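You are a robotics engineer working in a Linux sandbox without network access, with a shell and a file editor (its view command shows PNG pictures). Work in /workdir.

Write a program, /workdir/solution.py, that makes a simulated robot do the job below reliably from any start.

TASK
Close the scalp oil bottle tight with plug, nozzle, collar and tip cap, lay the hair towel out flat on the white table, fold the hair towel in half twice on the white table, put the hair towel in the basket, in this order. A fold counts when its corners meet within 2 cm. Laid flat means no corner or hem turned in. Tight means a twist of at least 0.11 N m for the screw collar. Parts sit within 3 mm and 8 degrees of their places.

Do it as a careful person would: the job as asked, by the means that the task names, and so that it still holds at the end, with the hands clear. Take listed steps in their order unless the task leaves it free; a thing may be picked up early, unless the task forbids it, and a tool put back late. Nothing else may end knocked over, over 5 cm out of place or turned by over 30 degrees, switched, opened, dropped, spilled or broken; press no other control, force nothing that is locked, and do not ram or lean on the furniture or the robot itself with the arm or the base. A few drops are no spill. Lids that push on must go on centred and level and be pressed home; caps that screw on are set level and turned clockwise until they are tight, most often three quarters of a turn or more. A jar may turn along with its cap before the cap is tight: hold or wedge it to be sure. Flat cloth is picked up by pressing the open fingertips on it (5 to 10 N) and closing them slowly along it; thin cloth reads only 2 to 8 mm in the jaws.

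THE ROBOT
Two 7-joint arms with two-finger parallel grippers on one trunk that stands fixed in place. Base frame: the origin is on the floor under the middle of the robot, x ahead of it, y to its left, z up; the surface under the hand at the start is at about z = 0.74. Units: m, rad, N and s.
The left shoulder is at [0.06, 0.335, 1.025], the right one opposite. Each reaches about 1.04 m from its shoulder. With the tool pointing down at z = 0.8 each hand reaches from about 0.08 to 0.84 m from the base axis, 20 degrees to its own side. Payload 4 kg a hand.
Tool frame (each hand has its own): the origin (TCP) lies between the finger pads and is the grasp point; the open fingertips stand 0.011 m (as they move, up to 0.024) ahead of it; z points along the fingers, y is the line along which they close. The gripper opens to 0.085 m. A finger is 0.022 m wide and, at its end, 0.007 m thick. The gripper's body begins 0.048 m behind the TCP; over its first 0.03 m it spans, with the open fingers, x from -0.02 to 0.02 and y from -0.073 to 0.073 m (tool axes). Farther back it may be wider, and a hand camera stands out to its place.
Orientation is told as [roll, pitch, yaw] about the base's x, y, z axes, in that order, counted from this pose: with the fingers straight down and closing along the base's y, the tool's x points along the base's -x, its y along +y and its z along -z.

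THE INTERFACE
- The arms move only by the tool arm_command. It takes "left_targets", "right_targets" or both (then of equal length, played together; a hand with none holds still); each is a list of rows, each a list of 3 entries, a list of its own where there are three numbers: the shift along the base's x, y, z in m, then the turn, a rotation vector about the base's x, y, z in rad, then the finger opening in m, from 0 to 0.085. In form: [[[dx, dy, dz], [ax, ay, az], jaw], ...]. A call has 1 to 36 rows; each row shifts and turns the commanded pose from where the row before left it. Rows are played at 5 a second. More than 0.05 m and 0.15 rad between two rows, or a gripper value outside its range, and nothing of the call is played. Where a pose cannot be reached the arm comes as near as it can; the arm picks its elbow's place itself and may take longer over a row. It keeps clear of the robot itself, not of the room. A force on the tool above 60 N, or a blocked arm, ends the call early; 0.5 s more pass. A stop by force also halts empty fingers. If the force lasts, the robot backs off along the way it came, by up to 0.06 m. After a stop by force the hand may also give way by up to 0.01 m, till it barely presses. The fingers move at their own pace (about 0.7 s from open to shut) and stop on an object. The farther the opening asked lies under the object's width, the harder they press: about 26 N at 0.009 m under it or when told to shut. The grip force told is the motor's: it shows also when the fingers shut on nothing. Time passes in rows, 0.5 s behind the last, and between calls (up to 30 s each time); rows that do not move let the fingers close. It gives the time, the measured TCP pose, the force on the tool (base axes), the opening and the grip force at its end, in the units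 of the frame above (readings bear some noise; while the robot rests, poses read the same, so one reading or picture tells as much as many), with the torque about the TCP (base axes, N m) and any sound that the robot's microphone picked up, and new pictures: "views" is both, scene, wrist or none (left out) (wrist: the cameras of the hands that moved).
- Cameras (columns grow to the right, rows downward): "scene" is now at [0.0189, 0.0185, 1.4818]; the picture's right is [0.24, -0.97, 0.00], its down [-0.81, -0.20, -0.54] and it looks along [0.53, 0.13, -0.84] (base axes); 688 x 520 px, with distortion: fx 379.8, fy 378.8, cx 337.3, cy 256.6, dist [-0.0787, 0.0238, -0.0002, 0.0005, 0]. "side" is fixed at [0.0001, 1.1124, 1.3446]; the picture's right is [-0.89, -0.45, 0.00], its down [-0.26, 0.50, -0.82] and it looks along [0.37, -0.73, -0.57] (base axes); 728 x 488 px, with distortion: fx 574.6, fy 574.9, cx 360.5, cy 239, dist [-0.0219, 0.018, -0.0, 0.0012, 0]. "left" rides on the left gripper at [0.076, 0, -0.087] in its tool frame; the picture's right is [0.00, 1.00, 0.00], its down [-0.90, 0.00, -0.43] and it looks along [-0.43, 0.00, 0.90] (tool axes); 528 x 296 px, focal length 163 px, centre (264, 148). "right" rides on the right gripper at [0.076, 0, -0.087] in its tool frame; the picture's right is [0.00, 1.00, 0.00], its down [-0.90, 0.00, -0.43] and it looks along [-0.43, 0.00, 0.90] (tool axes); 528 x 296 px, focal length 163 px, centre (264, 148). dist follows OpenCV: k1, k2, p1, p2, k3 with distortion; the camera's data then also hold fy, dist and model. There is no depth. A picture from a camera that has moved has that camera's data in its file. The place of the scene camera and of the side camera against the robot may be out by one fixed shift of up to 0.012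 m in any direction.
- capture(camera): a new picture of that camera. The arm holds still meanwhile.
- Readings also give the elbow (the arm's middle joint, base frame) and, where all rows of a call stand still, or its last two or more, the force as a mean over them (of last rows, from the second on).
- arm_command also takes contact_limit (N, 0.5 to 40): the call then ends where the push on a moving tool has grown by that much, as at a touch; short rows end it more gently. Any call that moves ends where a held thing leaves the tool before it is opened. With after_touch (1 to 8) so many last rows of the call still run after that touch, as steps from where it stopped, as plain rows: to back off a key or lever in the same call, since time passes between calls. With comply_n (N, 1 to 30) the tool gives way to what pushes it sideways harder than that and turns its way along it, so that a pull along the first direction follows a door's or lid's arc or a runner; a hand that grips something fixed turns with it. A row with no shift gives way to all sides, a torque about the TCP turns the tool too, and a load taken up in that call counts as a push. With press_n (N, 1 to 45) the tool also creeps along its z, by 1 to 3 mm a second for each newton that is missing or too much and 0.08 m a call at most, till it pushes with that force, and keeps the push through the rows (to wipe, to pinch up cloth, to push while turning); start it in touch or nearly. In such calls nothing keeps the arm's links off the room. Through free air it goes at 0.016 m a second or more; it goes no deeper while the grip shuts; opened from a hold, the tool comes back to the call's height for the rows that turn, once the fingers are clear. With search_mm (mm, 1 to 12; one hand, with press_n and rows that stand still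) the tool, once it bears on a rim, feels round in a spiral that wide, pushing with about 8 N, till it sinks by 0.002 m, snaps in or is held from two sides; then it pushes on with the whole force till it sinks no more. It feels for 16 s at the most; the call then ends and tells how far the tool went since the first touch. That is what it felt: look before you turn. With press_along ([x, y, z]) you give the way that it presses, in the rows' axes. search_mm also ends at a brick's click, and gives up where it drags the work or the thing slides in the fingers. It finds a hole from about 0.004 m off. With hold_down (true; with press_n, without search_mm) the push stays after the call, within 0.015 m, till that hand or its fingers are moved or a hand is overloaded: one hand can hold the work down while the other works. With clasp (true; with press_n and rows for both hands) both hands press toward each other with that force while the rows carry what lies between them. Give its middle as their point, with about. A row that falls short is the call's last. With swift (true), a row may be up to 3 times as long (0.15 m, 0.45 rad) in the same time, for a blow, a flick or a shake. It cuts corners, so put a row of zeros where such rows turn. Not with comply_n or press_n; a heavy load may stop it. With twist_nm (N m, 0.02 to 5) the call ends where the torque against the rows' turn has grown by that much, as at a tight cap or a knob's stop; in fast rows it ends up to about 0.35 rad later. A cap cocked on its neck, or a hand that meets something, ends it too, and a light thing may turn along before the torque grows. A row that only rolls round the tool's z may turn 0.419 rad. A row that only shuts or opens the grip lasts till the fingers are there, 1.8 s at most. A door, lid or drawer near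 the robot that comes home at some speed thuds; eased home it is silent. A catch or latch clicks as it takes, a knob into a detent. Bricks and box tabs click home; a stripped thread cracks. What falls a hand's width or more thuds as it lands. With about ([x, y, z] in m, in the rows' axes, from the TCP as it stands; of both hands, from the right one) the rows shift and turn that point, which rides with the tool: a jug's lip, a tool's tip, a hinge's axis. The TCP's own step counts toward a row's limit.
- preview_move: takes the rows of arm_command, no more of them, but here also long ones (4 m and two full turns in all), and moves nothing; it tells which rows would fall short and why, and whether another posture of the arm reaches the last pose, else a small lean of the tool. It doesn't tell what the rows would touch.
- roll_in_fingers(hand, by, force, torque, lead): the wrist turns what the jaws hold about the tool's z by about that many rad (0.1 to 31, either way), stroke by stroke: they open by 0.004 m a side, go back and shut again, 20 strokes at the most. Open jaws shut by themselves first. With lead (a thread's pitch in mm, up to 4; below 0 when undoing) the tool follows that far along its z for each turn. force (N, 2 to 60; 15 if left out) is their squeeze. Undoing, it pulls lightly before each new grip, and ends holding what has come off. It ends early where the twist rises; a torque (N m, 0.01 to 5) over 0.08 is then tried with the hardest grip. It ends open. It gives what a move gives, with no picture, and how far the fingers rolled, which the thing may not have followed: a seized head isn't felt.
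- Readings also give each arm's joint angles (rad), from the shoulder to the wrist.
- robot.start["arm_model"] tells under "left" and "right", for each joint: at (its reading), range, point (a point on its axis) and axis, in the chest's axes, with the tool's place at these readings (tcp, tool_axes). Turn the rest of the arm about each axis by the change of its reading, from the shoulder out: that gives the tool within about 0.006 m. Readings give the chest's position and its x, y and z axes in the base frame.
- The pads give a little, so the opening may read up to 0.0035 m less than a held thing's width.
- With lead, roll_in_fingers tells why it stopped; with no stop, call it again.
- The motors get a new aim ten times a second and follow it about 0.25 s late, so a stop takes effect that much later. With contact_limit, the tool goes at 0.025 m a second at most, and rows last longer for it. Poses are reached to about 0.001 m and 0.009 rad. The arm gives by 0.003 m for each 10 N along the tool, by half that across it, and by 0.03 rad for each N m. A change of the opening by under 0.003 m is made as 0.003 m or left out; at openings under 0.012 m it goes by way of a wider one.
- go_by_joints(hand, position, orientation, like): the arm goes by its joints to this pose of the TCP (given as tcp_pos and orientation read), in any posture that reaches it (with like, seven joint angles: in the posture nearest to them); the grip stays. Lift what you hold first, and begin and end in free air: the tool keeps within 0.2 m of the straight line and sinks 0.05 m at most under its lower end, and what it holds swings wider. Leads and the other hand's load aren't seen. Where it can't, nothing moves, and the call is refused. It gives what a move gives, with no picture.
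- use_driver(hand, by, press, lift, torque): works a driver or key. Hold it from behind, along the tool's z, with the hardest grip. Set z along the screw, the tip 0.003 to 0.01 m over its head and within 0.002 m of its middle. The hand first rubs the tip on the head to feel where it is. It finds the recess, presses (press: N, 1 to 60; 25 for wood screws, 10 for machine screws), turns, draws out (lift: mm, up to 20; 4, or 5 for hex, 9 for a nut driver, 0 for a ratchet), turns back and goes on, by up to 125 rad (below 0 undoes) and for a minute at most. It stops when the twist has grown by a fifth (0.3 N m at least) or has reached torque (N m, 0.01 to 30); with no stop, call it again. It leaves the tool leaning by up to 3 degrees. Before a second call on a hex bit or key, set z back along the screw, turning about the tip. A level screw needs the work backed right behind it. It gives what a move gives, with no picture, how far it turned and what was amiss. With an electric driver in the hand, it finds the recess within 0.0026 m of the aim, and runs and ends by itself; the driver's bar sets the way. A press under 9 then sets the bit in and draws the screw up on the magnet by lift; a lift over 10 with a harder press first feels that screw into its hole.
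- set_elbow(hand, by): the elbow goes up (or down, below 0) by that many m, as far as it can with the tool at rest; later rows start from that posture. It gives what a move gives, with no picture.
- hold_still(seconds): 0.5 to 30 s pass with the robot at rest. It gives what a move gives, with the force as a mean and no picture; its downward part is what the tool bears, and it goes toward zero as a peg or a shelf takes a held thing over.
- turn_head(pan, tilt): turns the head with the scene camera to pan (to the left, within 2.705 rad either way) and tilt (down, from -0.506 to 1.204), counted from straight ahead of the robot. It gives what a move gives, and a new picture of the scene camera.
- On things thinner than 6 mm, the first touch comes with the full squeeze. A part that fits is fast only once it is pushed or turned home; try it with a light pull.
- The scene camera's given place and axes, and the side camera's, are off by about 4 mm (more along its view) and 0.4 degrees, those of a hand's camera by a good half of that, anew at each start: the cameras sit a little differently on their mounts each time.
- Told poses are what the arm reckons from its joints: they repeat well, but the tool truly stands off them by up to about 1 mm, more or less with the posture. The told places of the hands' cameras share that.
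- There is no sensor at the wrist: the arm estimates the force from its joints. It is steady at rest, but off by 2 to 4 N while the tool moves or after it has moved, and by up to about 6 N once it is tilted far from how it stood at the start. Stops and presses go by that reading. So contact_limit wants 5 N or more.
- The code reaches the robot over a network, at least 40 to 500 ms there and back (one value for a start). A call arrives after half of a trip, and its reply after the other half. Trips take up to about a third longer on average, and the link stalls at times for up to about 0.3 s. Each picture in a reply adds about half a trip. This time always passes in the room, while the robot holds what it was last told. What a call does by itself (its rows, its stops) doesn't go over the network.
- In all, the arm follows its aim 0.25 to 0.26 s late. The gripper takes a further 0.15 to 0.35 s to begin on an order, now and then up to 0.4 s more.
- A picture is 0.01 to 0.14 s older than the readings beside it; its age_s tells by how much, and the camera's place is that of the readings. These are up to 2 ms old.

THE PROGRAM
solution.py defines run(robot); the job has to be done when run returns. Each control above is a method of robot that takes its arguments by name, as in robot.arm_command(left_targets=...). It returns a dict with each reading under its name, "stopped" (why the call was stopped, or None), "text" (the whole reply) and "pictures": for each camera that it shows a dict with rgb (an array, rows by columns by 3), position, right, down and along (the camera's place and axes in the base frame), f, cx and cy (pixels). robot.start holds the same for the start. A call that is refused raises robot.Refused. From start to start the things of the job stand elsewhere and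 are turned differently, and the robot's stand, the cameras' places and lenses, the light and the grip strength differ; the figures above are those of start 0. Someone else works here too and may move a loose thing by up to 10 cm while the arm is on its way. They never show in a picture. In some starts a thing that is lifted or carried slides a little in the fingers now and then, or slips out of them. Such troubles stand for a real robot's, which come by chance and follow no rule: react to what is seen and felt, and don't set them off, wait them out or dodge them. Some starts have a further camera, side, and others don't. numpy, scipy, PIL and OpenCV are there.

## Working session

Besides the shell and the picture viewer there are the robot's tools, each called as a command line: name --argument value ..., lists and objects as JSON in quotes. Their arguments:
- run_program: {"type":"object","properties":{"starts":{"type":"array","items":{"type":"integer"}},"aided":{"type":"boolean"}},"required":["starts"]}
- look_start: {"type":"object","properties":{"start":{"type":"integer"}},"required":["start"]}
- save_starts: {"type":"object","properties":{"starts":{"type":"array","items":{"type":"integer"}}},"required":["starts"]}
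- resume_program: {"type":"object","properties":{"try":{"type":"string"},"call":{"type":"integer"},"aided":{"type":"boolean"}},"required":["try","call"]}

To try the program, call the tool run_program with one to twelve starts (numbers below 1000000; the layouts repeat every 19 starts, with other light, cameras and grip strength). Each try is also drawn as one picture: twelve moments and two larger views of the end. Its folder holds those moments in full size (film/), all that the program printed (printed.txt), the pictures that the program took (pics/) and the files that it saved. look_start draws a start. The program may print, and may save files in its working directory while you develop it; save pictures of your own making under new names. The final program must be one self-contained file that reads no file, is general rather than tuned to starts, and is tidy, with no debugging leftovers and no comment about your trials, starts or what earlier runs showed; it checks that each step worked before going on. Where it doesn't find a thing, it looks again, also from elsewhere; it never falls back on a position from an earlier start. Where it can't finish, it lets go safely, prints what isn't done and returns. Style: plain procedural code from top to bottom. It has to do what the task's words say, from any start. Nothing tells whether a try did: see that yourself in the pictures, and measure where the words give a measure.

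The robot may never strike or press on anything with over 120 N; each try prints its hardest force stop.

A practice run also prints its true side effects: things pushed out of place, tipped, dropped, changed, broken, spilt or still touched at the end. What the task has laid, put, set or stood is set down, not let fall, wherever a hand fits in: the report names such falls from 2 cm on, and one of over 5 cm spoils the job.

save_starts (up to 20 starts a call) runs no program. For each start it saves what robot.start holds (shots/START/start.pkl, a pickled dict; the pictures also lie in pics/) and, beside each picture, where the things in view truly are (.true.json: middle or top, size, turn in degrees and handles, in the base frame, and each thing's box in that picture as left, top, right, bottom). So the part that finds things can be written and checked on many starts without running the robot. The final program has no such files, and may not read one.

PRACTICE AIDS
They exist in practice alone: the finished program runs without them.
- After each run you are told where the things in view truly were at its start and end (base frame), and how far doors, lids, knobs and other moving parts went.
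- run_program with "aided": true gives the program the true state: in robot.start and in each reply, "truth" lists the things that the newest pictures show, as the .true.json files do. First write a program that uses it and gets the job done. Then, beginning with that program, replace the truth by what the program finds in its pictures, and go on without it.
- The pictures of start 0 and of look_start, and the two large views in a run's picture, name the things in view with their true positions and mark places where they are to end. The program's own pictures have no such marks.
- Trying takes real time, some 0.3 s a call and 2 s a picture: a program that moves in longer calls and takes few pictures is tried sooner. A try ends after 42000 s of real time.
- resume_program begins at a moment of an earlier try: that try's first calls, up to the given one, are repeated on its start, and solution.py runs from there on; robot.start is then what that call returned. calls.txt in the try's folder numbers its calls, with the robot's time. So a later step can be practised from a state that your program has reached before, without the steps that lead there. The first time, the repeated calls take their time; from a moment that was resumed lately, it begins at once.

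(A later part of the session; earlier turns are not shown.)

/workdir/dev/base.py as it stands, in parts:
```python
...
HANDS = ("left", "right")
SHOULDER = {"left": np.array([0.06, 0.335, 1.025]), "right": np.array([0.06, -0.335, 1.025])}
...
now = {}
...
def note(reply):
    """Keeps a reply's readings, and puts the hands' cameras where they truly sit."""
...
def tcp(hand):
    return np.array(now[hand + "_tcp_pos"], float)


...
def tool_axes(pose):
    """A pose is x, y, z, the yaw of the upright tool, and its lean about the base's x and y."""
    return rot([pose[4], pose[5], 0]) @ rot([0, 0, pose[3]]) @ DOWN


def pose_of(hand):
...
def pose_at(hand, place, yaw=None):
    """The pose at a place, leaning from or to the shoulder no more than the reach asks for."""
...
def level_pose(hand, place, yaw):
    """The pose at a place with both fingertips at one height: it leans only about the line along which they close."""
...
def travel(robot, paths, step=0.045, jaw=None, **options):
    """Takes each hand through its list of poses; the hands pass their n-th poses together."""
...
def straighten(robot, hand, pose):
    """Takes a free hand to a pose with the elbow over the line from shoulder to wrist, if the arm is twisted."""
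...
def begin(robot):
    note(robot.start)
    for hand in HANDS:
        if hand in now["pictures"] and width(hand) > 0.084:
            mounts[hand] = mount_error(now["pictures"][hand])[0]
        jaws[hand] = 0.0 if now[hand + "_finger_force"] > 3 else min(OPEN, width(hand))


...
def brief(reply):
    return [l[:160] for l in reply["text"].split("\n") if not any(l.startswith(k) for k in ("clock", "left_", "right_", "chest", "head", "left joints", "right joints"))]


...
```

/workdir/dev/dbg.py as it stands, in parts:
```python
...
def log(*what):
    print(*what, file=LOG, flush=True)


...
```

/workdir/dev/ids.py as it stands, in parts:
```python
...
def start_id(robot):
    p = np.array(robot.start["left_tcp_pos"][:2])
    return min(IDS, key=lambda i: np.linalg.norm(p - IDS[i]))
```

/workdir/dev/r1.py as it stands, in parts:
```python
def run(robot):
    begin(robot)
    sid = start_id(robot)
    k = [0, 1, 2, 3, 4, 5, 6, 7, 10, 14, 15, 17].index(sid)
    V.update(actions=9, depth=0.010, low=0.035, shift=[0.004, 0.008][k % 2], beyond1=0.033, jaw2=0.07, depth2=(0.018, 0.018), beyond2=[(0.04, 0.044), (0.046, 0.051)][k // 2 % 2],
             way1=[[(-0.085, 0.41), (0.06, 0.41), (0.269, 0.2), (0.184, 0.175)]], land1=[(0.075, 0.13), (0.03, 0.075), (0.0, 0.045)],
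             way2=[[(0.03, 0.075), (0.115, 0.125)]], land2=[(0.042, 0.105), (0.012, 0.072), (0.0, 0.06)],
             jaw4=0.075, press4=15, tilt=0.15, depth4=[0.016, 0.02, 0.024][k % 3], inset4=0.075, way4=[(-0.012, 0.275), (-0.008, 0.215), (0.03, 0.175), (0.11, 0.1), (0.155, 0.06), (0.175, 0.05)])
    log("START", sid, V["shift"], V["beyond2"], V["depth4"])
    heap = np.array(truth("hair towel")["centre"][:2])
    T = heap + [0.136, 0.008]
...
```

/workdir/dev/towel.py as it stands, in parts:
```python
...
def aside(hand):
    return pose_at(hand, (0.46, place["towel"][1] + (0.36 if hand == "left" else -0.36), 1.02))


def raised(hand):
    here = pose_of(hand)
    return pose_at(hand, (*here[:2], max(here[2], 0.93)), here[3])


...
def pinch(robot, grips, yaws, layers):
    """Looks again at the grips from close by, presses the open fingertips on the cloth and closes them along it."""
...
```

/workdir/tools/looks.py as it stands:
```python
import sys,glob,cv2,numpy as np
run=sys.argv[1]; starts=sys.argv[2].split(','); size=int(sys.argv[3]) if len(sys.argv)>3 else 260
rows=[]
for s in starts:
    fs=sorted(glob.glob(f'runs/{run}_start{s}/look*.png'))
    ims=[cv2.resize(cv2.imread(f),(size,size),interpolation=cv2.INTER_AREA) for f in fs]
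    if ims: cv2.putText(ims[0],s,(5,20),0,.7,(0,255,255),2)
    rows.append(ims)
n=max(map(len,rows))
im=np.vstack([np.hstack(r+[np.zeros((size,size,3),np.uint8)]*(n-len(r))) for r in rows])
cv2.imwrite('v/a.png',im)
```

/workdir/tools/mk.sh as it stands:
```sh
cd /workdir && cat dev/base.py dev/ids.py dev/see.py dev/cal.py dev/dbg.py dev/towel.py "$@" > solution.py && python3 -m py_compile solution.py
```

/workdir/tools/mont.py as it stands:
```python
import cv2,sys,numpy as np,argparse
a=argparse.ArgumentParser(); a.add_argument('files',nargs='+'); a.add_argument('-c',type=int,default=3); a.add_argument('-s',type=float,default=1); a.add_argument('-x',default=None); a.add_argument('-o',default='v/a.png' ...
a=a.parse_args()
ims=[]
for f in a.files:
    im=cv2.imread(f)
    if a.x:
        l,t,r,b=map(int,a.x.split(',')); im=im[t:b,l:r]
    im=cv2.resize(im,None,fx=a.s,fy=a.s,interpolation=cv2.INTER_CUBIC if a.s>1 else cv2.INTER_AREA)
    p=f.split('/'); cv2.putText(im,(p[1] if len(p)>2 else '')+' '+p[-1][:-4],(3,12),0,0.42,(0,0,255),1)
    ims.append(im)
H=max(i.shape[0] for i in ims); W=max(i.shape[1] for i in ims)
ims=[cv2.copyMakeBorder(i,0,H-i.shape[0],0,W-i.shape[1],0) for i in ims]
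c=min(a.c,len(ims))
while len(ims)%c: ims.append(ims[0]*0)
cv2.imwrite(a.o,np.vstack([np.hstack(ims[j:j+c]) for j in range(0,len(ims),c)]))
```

View /workdir/v/a.png

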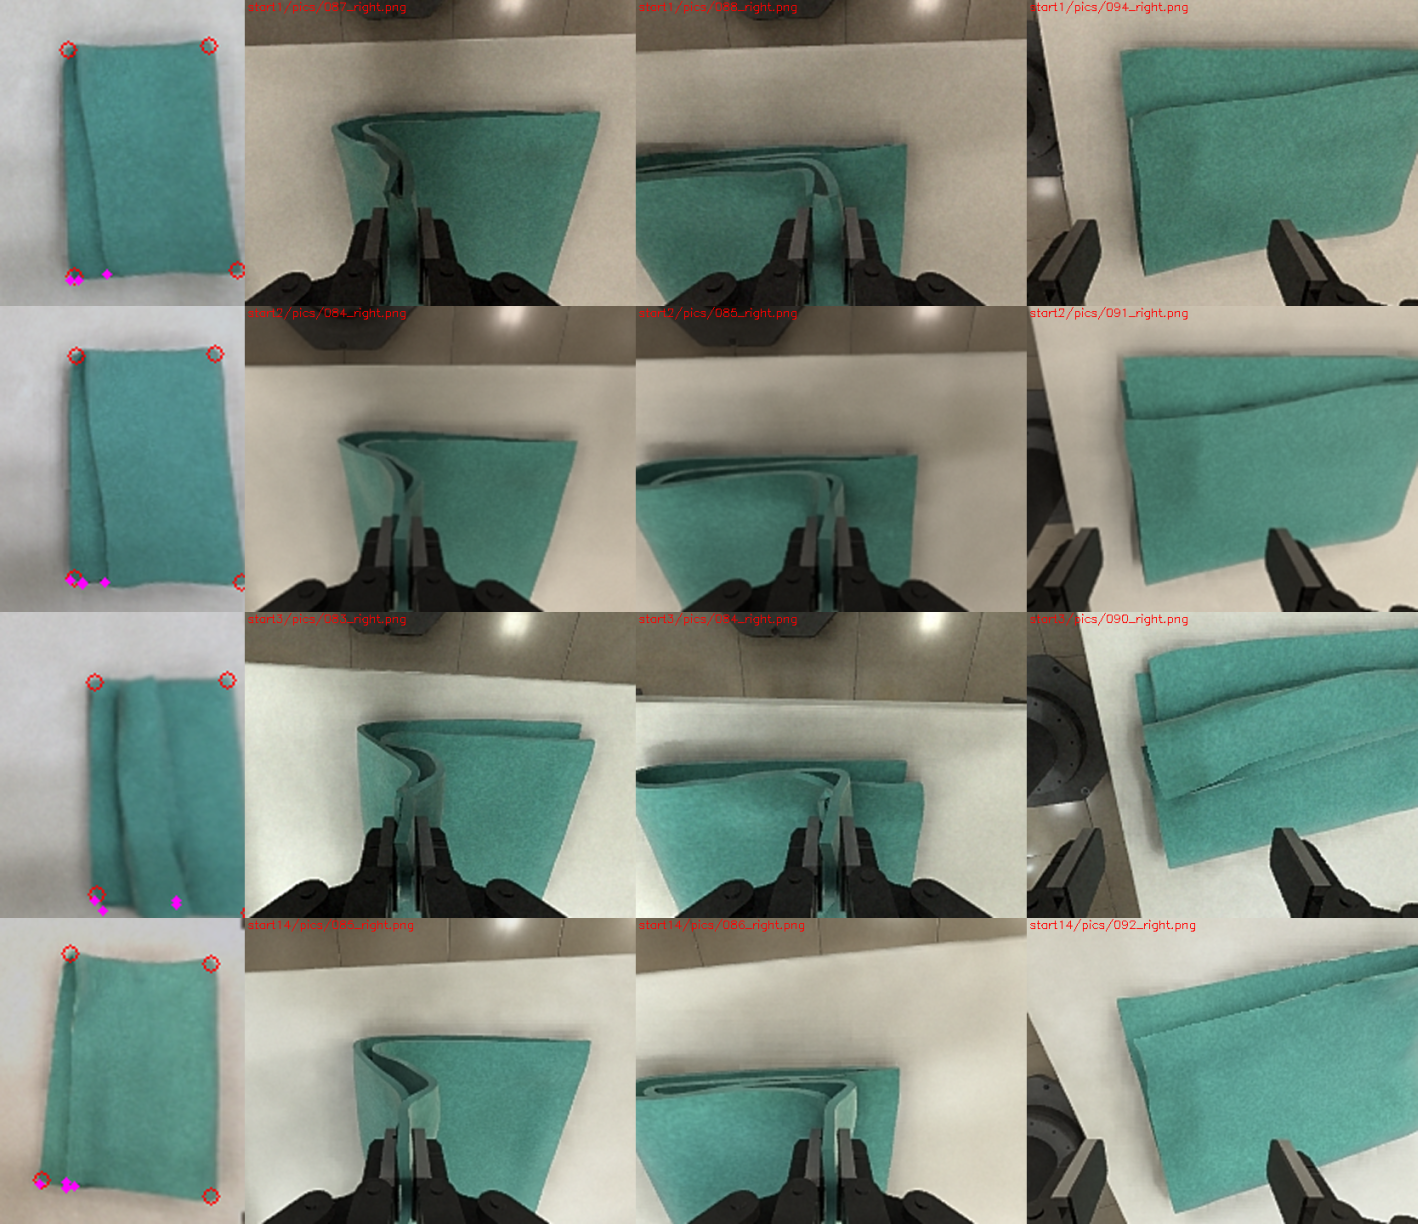

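```bash
cd /workdir && for s in 5 15 4 17; do echo == $s; awk '/^ACTION hem -1.6/{f=1} /^ACTION tip|FLAT/{f=0} f' runs/033_start$s/log.txt | grep "ACTION\|pinched\|closer\|look\|MISS" | sed 's/ box .*//; s/ r [0-9]* / /; s/array//g; s/, /,/g' | cut -c1-170 | head -14; done; python3 tools/looks.py 033 5,15,4,0 230
```

```text
== 5
ACTION hem -1.6 True 0.023 0.001 [1.76,1.7]
   closer left [828.5 382. ] [1.7 4.1]
   closer right [377.5 351.6] [-3.3  9.8]
pinched t 127.7 l [0.804,0.37,0.776,-3.093,0.003,-0.101] F [-1.8,-0.8,0.1] w 0.0 27.9
pinched t 127.7 r [0.412,0.342,0.791,-2.81,0.068,-0.209] F [0.4,1.6,1.5] w 0.0 30.5
MISSED
   look 5 134.3 [[425,73,757],[377,345,748],[829,381,745],[730,165,743]] 0.77
ACTION hem -1.6 True 0.021 0.0 [1.74,1.68]
   closer left [828.5 382.1] [2.2 3.7]
   closer right [378.1 351.2] [-1.7  8.9]
pinched t 151.3 l [0.807,0.366,0.768,-3.098,0.003,-0.103] F [-0.3,0.4,8.8] w 0.0 29.6 the right wrist leant on something,up to 8 N
pinched t 151.3 r [0.413,0.339,0.779,-2.808,0.065,-0.188] F [-1.0,-0.8,0.7] w 0.0 30.3 the right wrist leant on something,up to 8 N
MISSED
   look 6 159.7 [[425,73,757],[378,346,748],[830,377,745],[730,165,743]] 0.78
== 15
ACTION hem -1.6 True 0.025 -0.001 [1.81,1.71]
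   closer left [781.8 366.3] [1.3 4.1]
   closer right [333.7 348.8] [1.7 6.6]
pinched t 127.5 l [0.756,0.354,0.775,-3.094,0.0,-0.002] F [1.4,-1.6,-0.3] w 0.0 22.5 stops so far: 1
pinched t 127.5 r [0.368,0.334,0.788,-2.861,0.037,-0.121] F [-1.0,-2.1,2.1] w 0.0 22.6 stops so far: 1
MISSED
   look 5 134.9 [[367,80,762],[331,345,749],[785,364,744],[701,150,743]] 0.82
ACTION hem -1.6 True 0.023 -0.0 [1.8,1.74]
   closer left [782.1 366.2] [0.9 3.5]
   closer right [332.3 349.7] [-1.3  6. ]
pinched t 145.6 l [0.755,0.35,0.788,-3.105,-0.002,-0.004] F [1.3,-0.2,0.1] w 0.0 21.1 stops so far: 1
pinched t 145.6 r [0.363,0.332,0.808,-2.89,0.028,-0.118] F [-0.4,-1.6,0.8] w 0.0 20.8 stops so far: 1
MISSED
   look 6 152.8 [[367,80,762],[331,345,749],[785,364,744],[701,150,743]] 0.82
== 4
ACTION hem -1.6 True 0.025 0.001 [1.79,1.77]
   closer left [784.7 310.7] [ 2.8 10.1]
   closer right [331.1 304.8] [-3.8 12.9]
pinched t 136.9 l [0.761,0.298,0.768,-3.124,-0.007,-0.014] F [1.6,-0.1,8.1] w 0.0043 42.0
pinched t 136.9 r [0.359,0.296,0.768,-3.119,0.011,-0.002] F [0.2,-1.5,8.1] w 0.0043 41.8
   look 5 158.9 [[329,42,743],[330,337,743],[781,338,743],[786,43,743]] 1.0
== 17
ACTION hem -1.6 True 0.036 0.005 [1.86,1.78]
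   closer left [878.  323.7] [1.4 7.1]
   closer right [429.5 290.9] [-5.2  9.1]
pinched t 132.1 l [0.857,0.31,0.766,-3.169,-0.011,-0.255] F [1.2,-1.2,8.9] w 0.004 30.7
pinched t 132.1 r [0.46,0.284,0.767,-2.907,0.024,-0.081] F [0.1,1.3,7.3] w 0.0049 30.9
   look 5 155.3 [[423,46,743],[430,336,743],[875,329,755],[880,44,743]] 1.0
```

View /workdir/v/a.png

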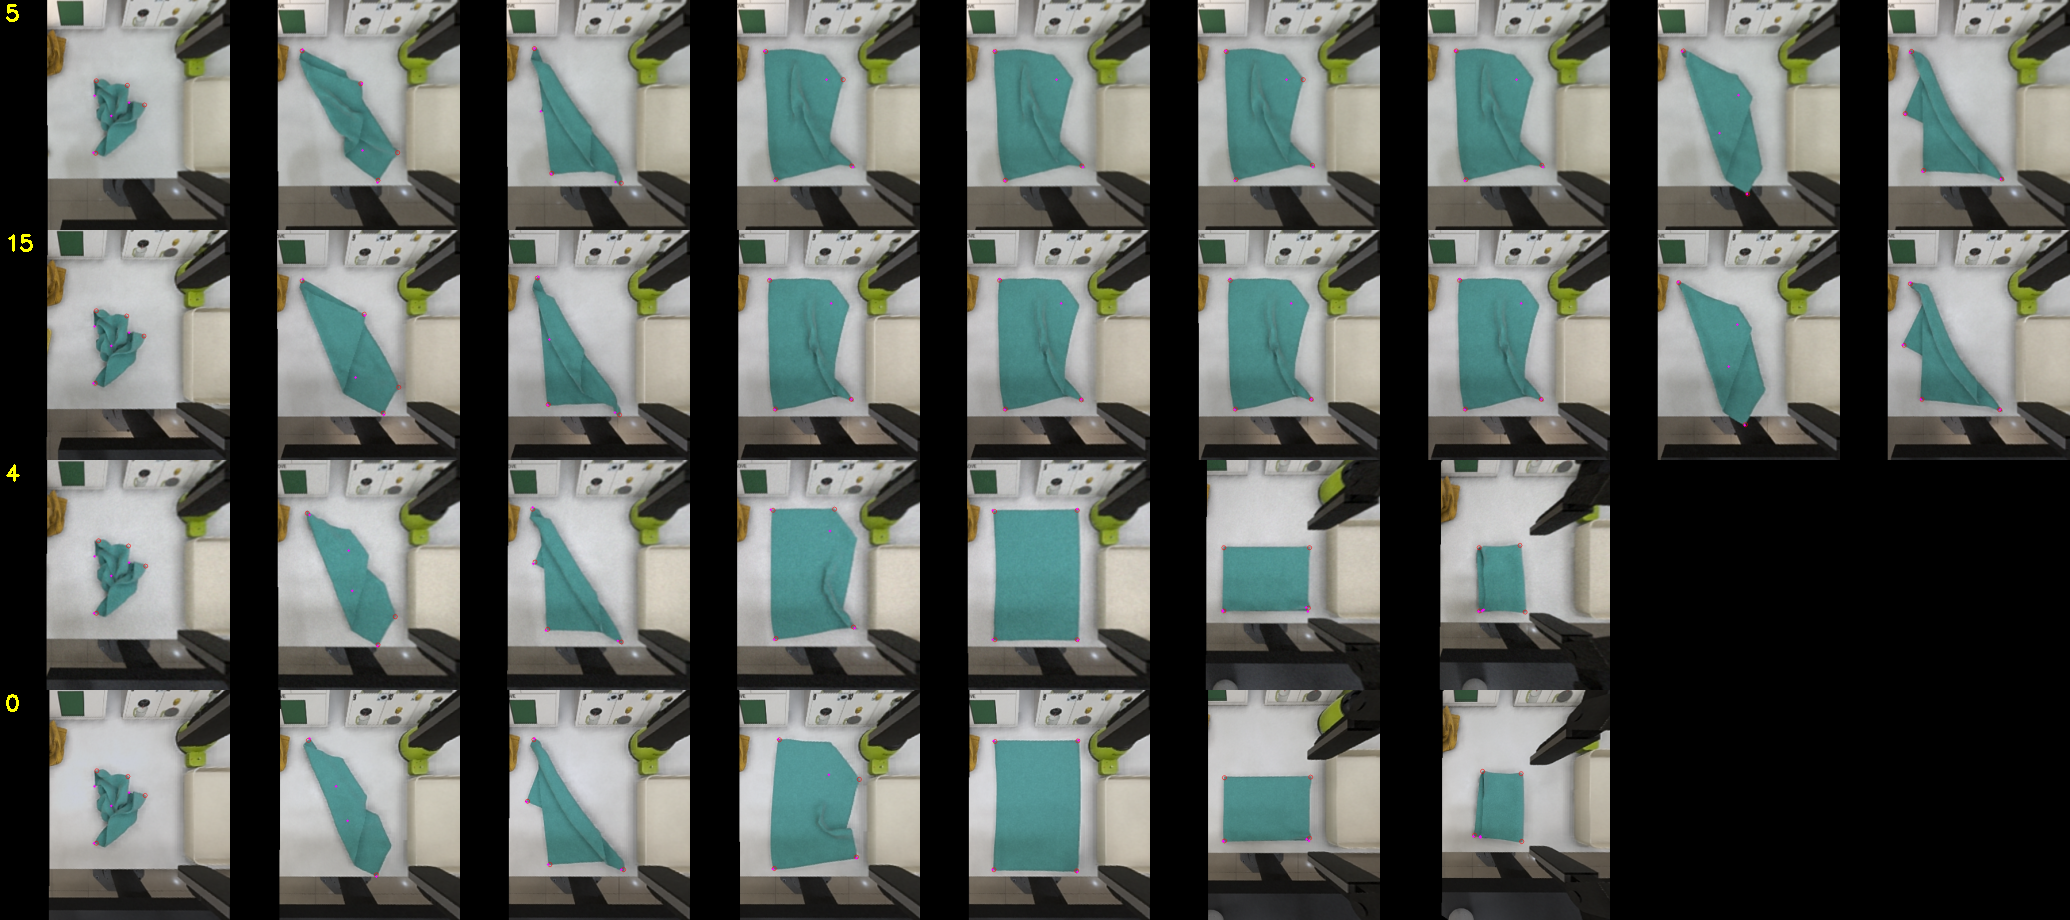

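```bash
cd /workdir && ls runs/033_start15/film/ | tr '\n' ' '; cat runs/033_start15/printed.txt | head; grep -n "stops so far\|leant" runs/033_start*/log.txt | cut -c1-60,130-260 | head -20; ls runs/033_start15/pics | grep -c .; ls runs/033_start15/pics/*scene.png | tr '\n' ' '
```

```text
00_0s.png 01_17s.png 02_39s.png 03_63s.png 04_77s.png 05_96s.png 06_119s.png 07_146s.png 08_179s.png 09_213s.png 10_254s.png 11_270s.png runs/033_start15/log.txt:39:pinched t 127.5 r 1064 l [0.756,ops so far: 1
runs/033_start15/log.txt:40:pinched t 127.5 r 1064 r [0.368,stops so far: 1
runs/033_start15/log.txt:48:pinched t 145.6 r 1120 l [0.755,tops so far: 1
runs/033_start15/log.txt:49:pinched t 145.6 r 1120 r [0.363,tops so far: 1
runs/033_start15/log.txt:57:pinched t 163.0 r 1170 l [0.756, stops so far: 1
runs/033_start15/log.txt:58:pinched t 163.0 r 1170 r [0.363,tops so far: 1
runs/033_start15/log.txt:64:pinched t 179.2 r 1239 l [0.754,.1 stops so far: 1
runs/033_start15/log.txt:65:carry stops so far: 1 [([0.751, 
runs/033_start15/log.txt:66:carry stops so far: 1 [([0.294, 
runs/033_start15/log.txt:68:carry stops so far: 1 [([0.743, 
runs/033_start15/log.txt:74:pinched t 218.0 r 1584 l [0.746,5 stops so far: 1
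runs/033_start15/log.txt:75:pinched t 218.0 r 1584 r [0.319,2 stops so far: 1
runs/033_start15/log.txt:76:carry stops so far: 1 [([0.745, 0.315, 0.183, 0.791, -2.789, -0.002, 0.005], 0.0056, [-0.2, 0.7, 0.5])]
runs/033_start15/log.txt:77:carry stops so far: 1 [([0.611, 3, 0.333, 1.029, -2.662, 0.109, -0.026], 0.0056, [-0.5, 0.6, -0.5])]
runs/033_start15/log.txt:79:carry stops so far: 1 [([0.754, 356, 0.115, 0.776, -2.66, 0.005, -0.003], 0.0052, [-2.2, 0.0, 0.1])]
runs/033_start15/log.txt:85:pinched t 247.1 r 1866 l [0.376,6 stops so far: 1
runs/033_start15/log.txt:86:pinched t 247.1 r 1866 r [0.359,stops so far: 1
runs/033_start15/log.txt:87:carry stops so far: 1 [([0.371, .353, 0.114, 0.791, -2.234, 0.009, -0.0], 0.008, [-0.6, 5.9, -0.1])]
runs/033_start15/log.txt:88:carry stops so far: 1 [([0.805, .816, 0.104, 1.196, -2.11, 0.465, -0.798], 0.0068, [0.4, 2.6, -1.4])]
runs/033_start15/log.txt:90:carry stops so far: 1 [([0.369, 0.381, 0.106, 0.778, -2.101, 0.007, -0.012], 0.0068, [-0.3, 7.1, 0.9])]
76
runs/033_start15/pics/000_scene.png runs/033_start15/pics/011_scene.png runs/033_start15/pics/027_scene.png runs/033_start15/pics/043_scene.png runs/033_start15/pics/081_scene.png runs/033_start15/pics/096_scene.png runs/033_start15/pics/108_scene.png 
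```

```bash
cd /workdir && python3 tools/mont.py runs/033_start15/film/07_146s.png $(ls runs/033_start5/film/0[67]*.png) -c 3 -s 0.8; sed -n 34,45p runs/033_start15/calls.txt | tr '\n' ';'
```

```text
34 115.8 s arm_command;35 119.0 s arm_command;36 124.1 s arm_command;37 127.5 s arm_command;38 129.1 s arm_command;39 130.7 s arm_command;40 134.9 s arm_command;41 138.9 s arm_command;42 141.6 s arm_command;43 145.6 s arm_command;44 147.1 s arm_command;45 148.5 s arm_command;
```

View /workdir/v/a.png

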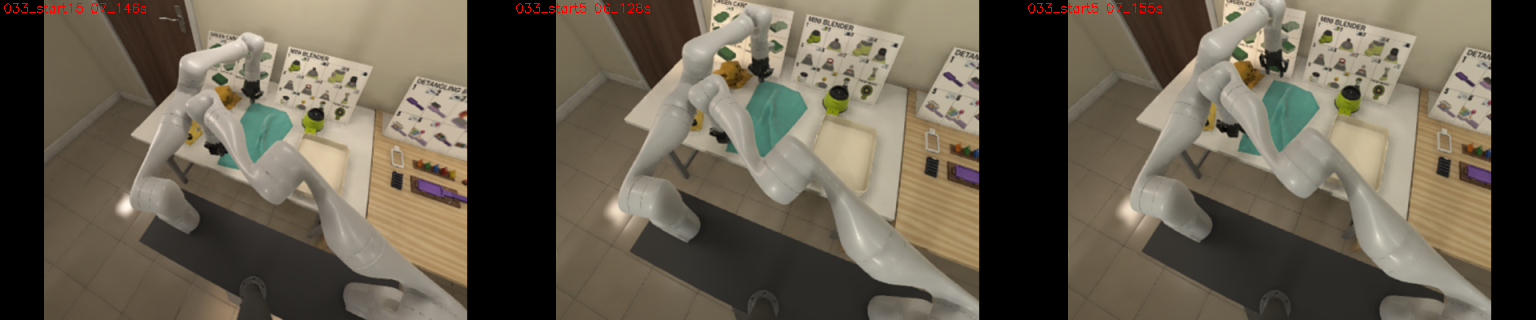

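```bash
cd /workdir
cat > dev/e8.py <<'E'


def tell(tag):
    le, re = np.array(now["left_elbow"]), np.array(now["right_elbow"])
    wrist = tcp("right") - 0.31 * tool_axes(pose_of("right"))[:, 2]
    line = SHOULDER["left"] + np.linspace(0, 1, 50)[:, None] * (le - SHOULDER["left"])
    log(tag, "l", pose_of("left").round(3).tolist(), "r", pose_of("right").round(3).tolist(), "elbow", le.round(3).tolist(), "gap", np.linalg.norm(line - wrist, axis=1).min().round(3), *brief(now))


def run(robot):
    begin(robot)
    sid = start_id(robot)
    for hand in HANDS:
        straighten(robot, hand, aside(hand))
    far, near = {15: ((0.756, 0.354), (0.362, 0.335)), 5: ((0.756, 0.354), (0.362, 0.335)), 4: ((0.856, 0.31), (0.46, 0.29)), 10: ((0.756, 0.354), (0.362, 0.335))}[sid]
    lean = {15: 0.4, 5: 0.4, 4: 0.45, 10: 0.25}[sid]
    L = lambda y, z: np.array([far[0], y, z, -np.pi, 0, -lean])
    R = lambda y, z: level_pose("right", (near[0], y, z), -np.pi)
    travel(robot, {"left": [L(far[1], 0.93)], "right": [R(0.1, 0.93)]})
    tell("aside")
    if sid != 15:
        note(robot.set_elbow(hand="left", by=-0.12))
        tell("elbow")
    travel(robot, {"left": [L(far[1], 0.93), L(far[1], 0.85)], "right": [R(near[1], 0.93), R(near[1], 0.85)]})
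    tell("over")
    travel(robot, {"left": [L(far[1], 0.80)], "right": [R(near[1], 0.80)]}, step=0.02)
    tell("down")
    travel(robot, {"left": [L(far[1] - 0.15, 1.05), L(far[1] - 0.29, 1.05)], "right": [R(near[1] - 0.15, 1.05), R(near[1] - 0.29, 1.05)]}, step=0.03)
    tell("hang")
    travel(robot, {"left": [L(far[1], 0.80)], "right": [R(near[1], 0.80)]}, step=0.015, views="scene")
    tell("end")
    travel(robot, {"left": [raised("left"), pose_at("left", (0.55, 0.25, 1.12), -np.pi / 2)], "right": [raised("right"), pose_at("right", (0.46, -0.1, 1.02))]})
    tell("look")
    log(now["left_joint angles"])
E
sed -i 's/^    for hand in HANDS:\n        straighten//' dev/e8.py; sed -i 's/    sid = start_id(robot)/    sid = start_id(robot); place["towel"] = np.array([0.55, 0.24])/' dev/e8.py; sh tools/mk.sh dev/e8.py
```

```text
(no output)
```

run_program --starts '[15,5,10]'

```text
start 15: the program ran to its end; ended at 26 s after 6 calls; force stops 0; side effects: none; picture: runs/034_start15/film.png
truly, at the start (base frame, m): scalp oil bottle middle [0.548, 0.555, 0.794], turned -101.0 degrees; nozzle middle [0.474, 0.54, 0.763], turned -101.0 degrees; drip plug middle [0.485, 0.597, 0.753], turned -101.0 degrees; screw collar middle [0.413, 0.554, 0.753], turned -101.0 degrees; tip cap middle [0.427, 0.609, 0.752], turned -101.0 degrees; hair towel middle [0.529, 0.264, 0.766], its own corners [[0.596, 0.336, 0.743], [0.527, 0.278, 0.743], [0.398, 0.339, 0.743], [0.573, 0.216, 0.783]], 20% lying open; towel basket top [0.495, -0.088, 0.744], turned -90.0 degrees; small yellow tray middle [0.49, 0.567, 0.745], turned -101.0 degrees; basket middle [0.495, -0.088, 0.762], turned -90.0 degrees
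truly, at the end (base frame, m): scalp oil bottle middle [0.548, 0.555, 0.794], turned -101.0 degrees; nozzle middle [0.474, 0.54, 0.763], turned -101.0 degrees; drip plug middle [0.485, 0.597, 0.753], turned -101.0 degrees; screw collar middle [0.413, 0.554, 0.753], turned -101.0 degrees; tip cap middle [0.427, 0.609, 0.752], turned -101.0 degrees; hair towel middle [0.529, 0.264, 0.766], its own corners [[0.596, 0.336, 0.743], [0.527, 0.278, 0.743], [0.398, 0.339, 0.743], [0.573, 0.216, 0.783]], 20% lying open; towel basket top [0.495, -0.088, 0.744], turned -90.0 degrees; basket middle [0.495, -0.088, 0.762], turned -90.0 degrees; mini blender base middle [0.739, -0.003, 0.782], turned -90.0 degrees

start 5: the program ran to its end; ended at 29 s after 7 calls; force stops 0; side effects: none; picture: runs/034_start5/film.png
truly, at the start (base frame, m): scalp oil bottle middle [0.56, 0.626, 0.794], turned -64.0 degrees; nozzle middle [0.51, 0.569, 0.763], turned -64.0 degrees; drip plug middle [0.485, 0.621, 0.753], turned -64.0 degrees; screw collar middle [0.453, 0.544, 0.753], turned -64.0 degrees; tip cap middle [0.431, 0.595, 0.752], turned -64.0 degrees; hair towel middle [0.579, 0.264, 0.766], its own corners [[0.646, 0.336, 0.743], [0.577, 0.278, 0.743], [0.448, 0.339, 0.743], [0.623, 0.216, 0.783]], 20% lying open; white table top [0.715, 0.272, 0.74], turned 90.0 degrees; towel basket top [0.545, -0.088, 0.744], turned -90.0 degrees; small yellow tray middle [0.506, 0.6, 0.745], turned -64.0 degrees; basket middle [0.545, -0.088, 0.762], turned -90.0 degrees; yellow t-shirt middle [0.772, 0.533, 0.772], its own corners (two of the hem, then the upper outer ends) [[0.851, 0.538, 0.741], [0.779, 0.529, 0.741], [0.723, 0.631, 0.741], [0.827, 0.456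, 0.741]], the middle of its top edge [0.688, 0.556, 0.745], 21% lying open
truly, at the end (base frame, m): scalp oil bottle middle [0.56, 0.626, 0.794], turned -64.0 degrees; nozzle middle [0.51, 0.569, 0.763], turned -64.0 degrees; drip plug middle [0.485, 0.621, 0.753], turned -64.0 degrees; screw collar middle [0.453, 0.544, 0.753], turned -64.0 degrees; tip cap middle [0.431, 0.595, 0.752], turned -64.0 degrees; hair towel middle [0.579, 0.264, 0.766], its own corners [[0.646, 0.336, 0.743], [0.577, 0.278, 0.743], [0.448, 0.339, 0.743], [0.623, 0.216, 0.783]], 20% lying open; white table top [0.715, 0.272, 0.74], turned 90.0 degrees; towel basket top [0.545, -0.088, 0.744], turned -90.0 degrees; basket middle [0.545, -0.088, 0.762], turned -90.0 degrees; mini blender base middle [0.789, -0.003, 0.782], turned -90.0 degrees

start 10: the program ran to its end; ended at 30 s after 7 calls; force stops 0; side effects: none; picture: runs/034_start10/film.png
truly, at the start (base frame, m): scalp oil bottle middle [0.5, 0.528, 0.794], turned -98.0 degrees; nozzle middle [0.427, 0.508, 0.763], turned -98.0 degrees; drip plug middle [0.435, 0.565, 0.753], turned -98.0 degrees; screw collar middle [0.366, 0.518, 0.753], turned -98.0 degrees; tip cap middle [0.375, 0.574, 0.752], turned -98.0 degrees; hair towel middle [0.529, 0.214, 0.766], its own corners [[0.596, 0.286, 0.743], [0.527, 0.228, 0.743], [0.398, 0.289, 0.743], [0.573, 0.166, 0.783]], 20% lying open; white table top [0.665, 0.222, 0.74], turned 90.0 degrees; towel basket top [0.495, -0.138, 0.744], turned -90.0 degrees; basket middle [0.495, -0.138, 0.762], turned -90.0 degrees
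truly, at the end (base frame, m): scalp oil bottle middle [0.5, 0.528, 0.794], turned -98.0 degrees; nozzle middle [0.427, 0.508, 0.763], turned -98.0 degrees; drip plug middle [0.435, 0.565, 0.753], turned -98.0 degrees; screw collar middle [0.366, 0.518, 0.753], turned -98.0 degrees; tip cap middle [0.375, 0.574, 0.752], turned -98.0 degrees; hair towel middle [0.529, 0.214, 0.766], its own corners [[0.596, 0.286, 0.743], [0.527, 0.228, 0.743], [0.398, 0.289, 0.743], [0.573, 0.166, 0.783]], 20% lying open; white table top [0.665, 0.222, 0.74], turned 90.0 degrees; towel basket top [0.495, -0.138, 0.744], turned -90.0 degrees; basket middle [0.495, -0.138, 0.762], turned -90.0 degrees; mini blender base middle [0.739, -0.053, 0.782], turned -90.0 degrees
```

```bash
cd /workdir; for s in 15 5 10; do echo == $s; sed 's/, /,/g' runs/034_start$s/log.txt | cut -c1-300; done
```

```text
== 15
aside l [0.755,0.354,0.929,-3.14,0.003,-0.401] r [0.361,0.101,0.93,-3.143,0.0,0.0] elbow [0.345,0.41,1.324] gap 0.304
over l [0.755,0.355,0.85,-3.141,0.002,-0.401] r [0.362,0.336,0.85,-2.888,0.032,-0.134] elbow [0.371,0.409,1.298] gap 0.094
down l [0.756,0.354,0.8,-3.15,-0.001,-0.399] r [0.362,0.335,0.8,-2.908,0.029,-0.115] elbow [0.39,0.407,1.274] gap 0.109
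hang l [0.756,0.065,1.049,-3.141,-0.006,-0.4] r [0.362,0.045,1.05,-3.138,0.002,-0.007] elbow [0.37,0.228,1.29] gap 0.197
end l [0.757,0.353,0.8,-3.141,-0.006,-0.398] r [0.362,0.336,0.8,-2.901,0.024,-0.112] elbow [0.39,0.415,1.271] gap 0.109
look l [0.55,0.249,1.119,-1.574,-0.002,0.003] r [0.459,-0.1,1.02,-2.609,0.003,0.002] elbow [0.244,0.311,1.403] gap 0.471
[0.131,0.456,-0.054,1.035,0.023,1.656,-1.745]
== 5
aside l [0.757,0.353,0.93,-3.142,0.003,-0.398] r [0.362,0.101,0.93,-3.14,0.0,0.0] elbow [0.346,0.384,1.329] gap 0.284
elbow l [0.757,0.354,0.93,-3.139,0.001,-0.398] r [0.362,0.101,0.93,-3.141,0.0,0.0] elbow [0.38,0.534,1.207] gap 0.383
over l [0.756,0.353,0.851,-3.142,0.002,-0.401] r [0.362,0.334,0.852,-2.894,0.038,-0.136] elbow [0.39,0.546,1.17] gap 0.159
down l [0.756,0.354,0.8,-3.142,0.002,-0.399] r [0.361,0.336,0.799,-2.901,0.026,-0.119] elbow [0.398,0.551,1.144] gap 0.149
hang l [0.756,0.066,1.051,-3.142,-0.002,-0.401] r [0.363,0.045,1.05,-3.14,-0.002,0.002] elbow [0.417,0.271,1.239] gap 0.261
end l [0.756,0.353,0.798,-3.141,0.0,-0.401] r [0.363,0.335,0.8,-2.901,0.032,-0.115] elbow [0.398,0.55,1.145] gap 0.153
look l [0.55,0.25,1.12,-1.571,-0.0,-0.002] r [0.46,-0.1,1.019,-2.609,-0.003,-0.002] elbow [0.301,0.429,1.355] gap 0.55
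[-0.353,0.682,-1.22,1.016,0.654,1.796,-2.178]
== 10
aside l [0.756,0.354,0.931,-3.138,-0.001,-0.251] r [0.362,0.101,0.93,-3.138,0.002,0.002] elbow [0.384,0.457,1.262] gap 0.332
elbow l [0.756,0.353,0.93,-3.138,-0.0,-0.248] r [0.362,0.101,0.93,-3.138,0.002,0.002] elbow [0.421,0.511,1.144] gap 0.378
over l [0.757,0.354,0.85,-3.147,-0.002,-0.251] r [0.361,0.336,0.85,-2.892,0.031,-0.14] elbow [0.424,0.529,1.097] gap 0.158
down l [0.756,0.354,0.8,-3.138,0.001,-0.251] r [0.363,0.334,0.8,-2.903,0.031,-0.116] elbow [0.425,0.535,1.068] gap 0.15
hang l [0.754,0.092,1.049,-3.14,0.002,-0.258] r [0.361,0.045,1.05,-3.142,-0.002,0.001] elbow [0.418,0.21,1.21] gap 0.23 left hand out of reach,approached as far as the arm can: row 15 (row 15: joint 4 at its end (1 is at the shoulder); short by 0.029 m and 0.0 rad)
end l [0.757,0.355,0.799,-3.14,-0.002,-0.251] r [0.362,0.336,0.8,-2.901,0.027,-0.117] elbow [0.423,0.536,1.082] gap 0.144
look l [0.551,0.251,1.12,-1.572,-0.005,0.0] r [0.459,-0.1,1.02,-2.609,0.003,0.004] elbow [0.256,0.358,1.396] gap 0.507
[-0.108,0.497,-0.508,1.023,0.23,1.672,-1.89]
```

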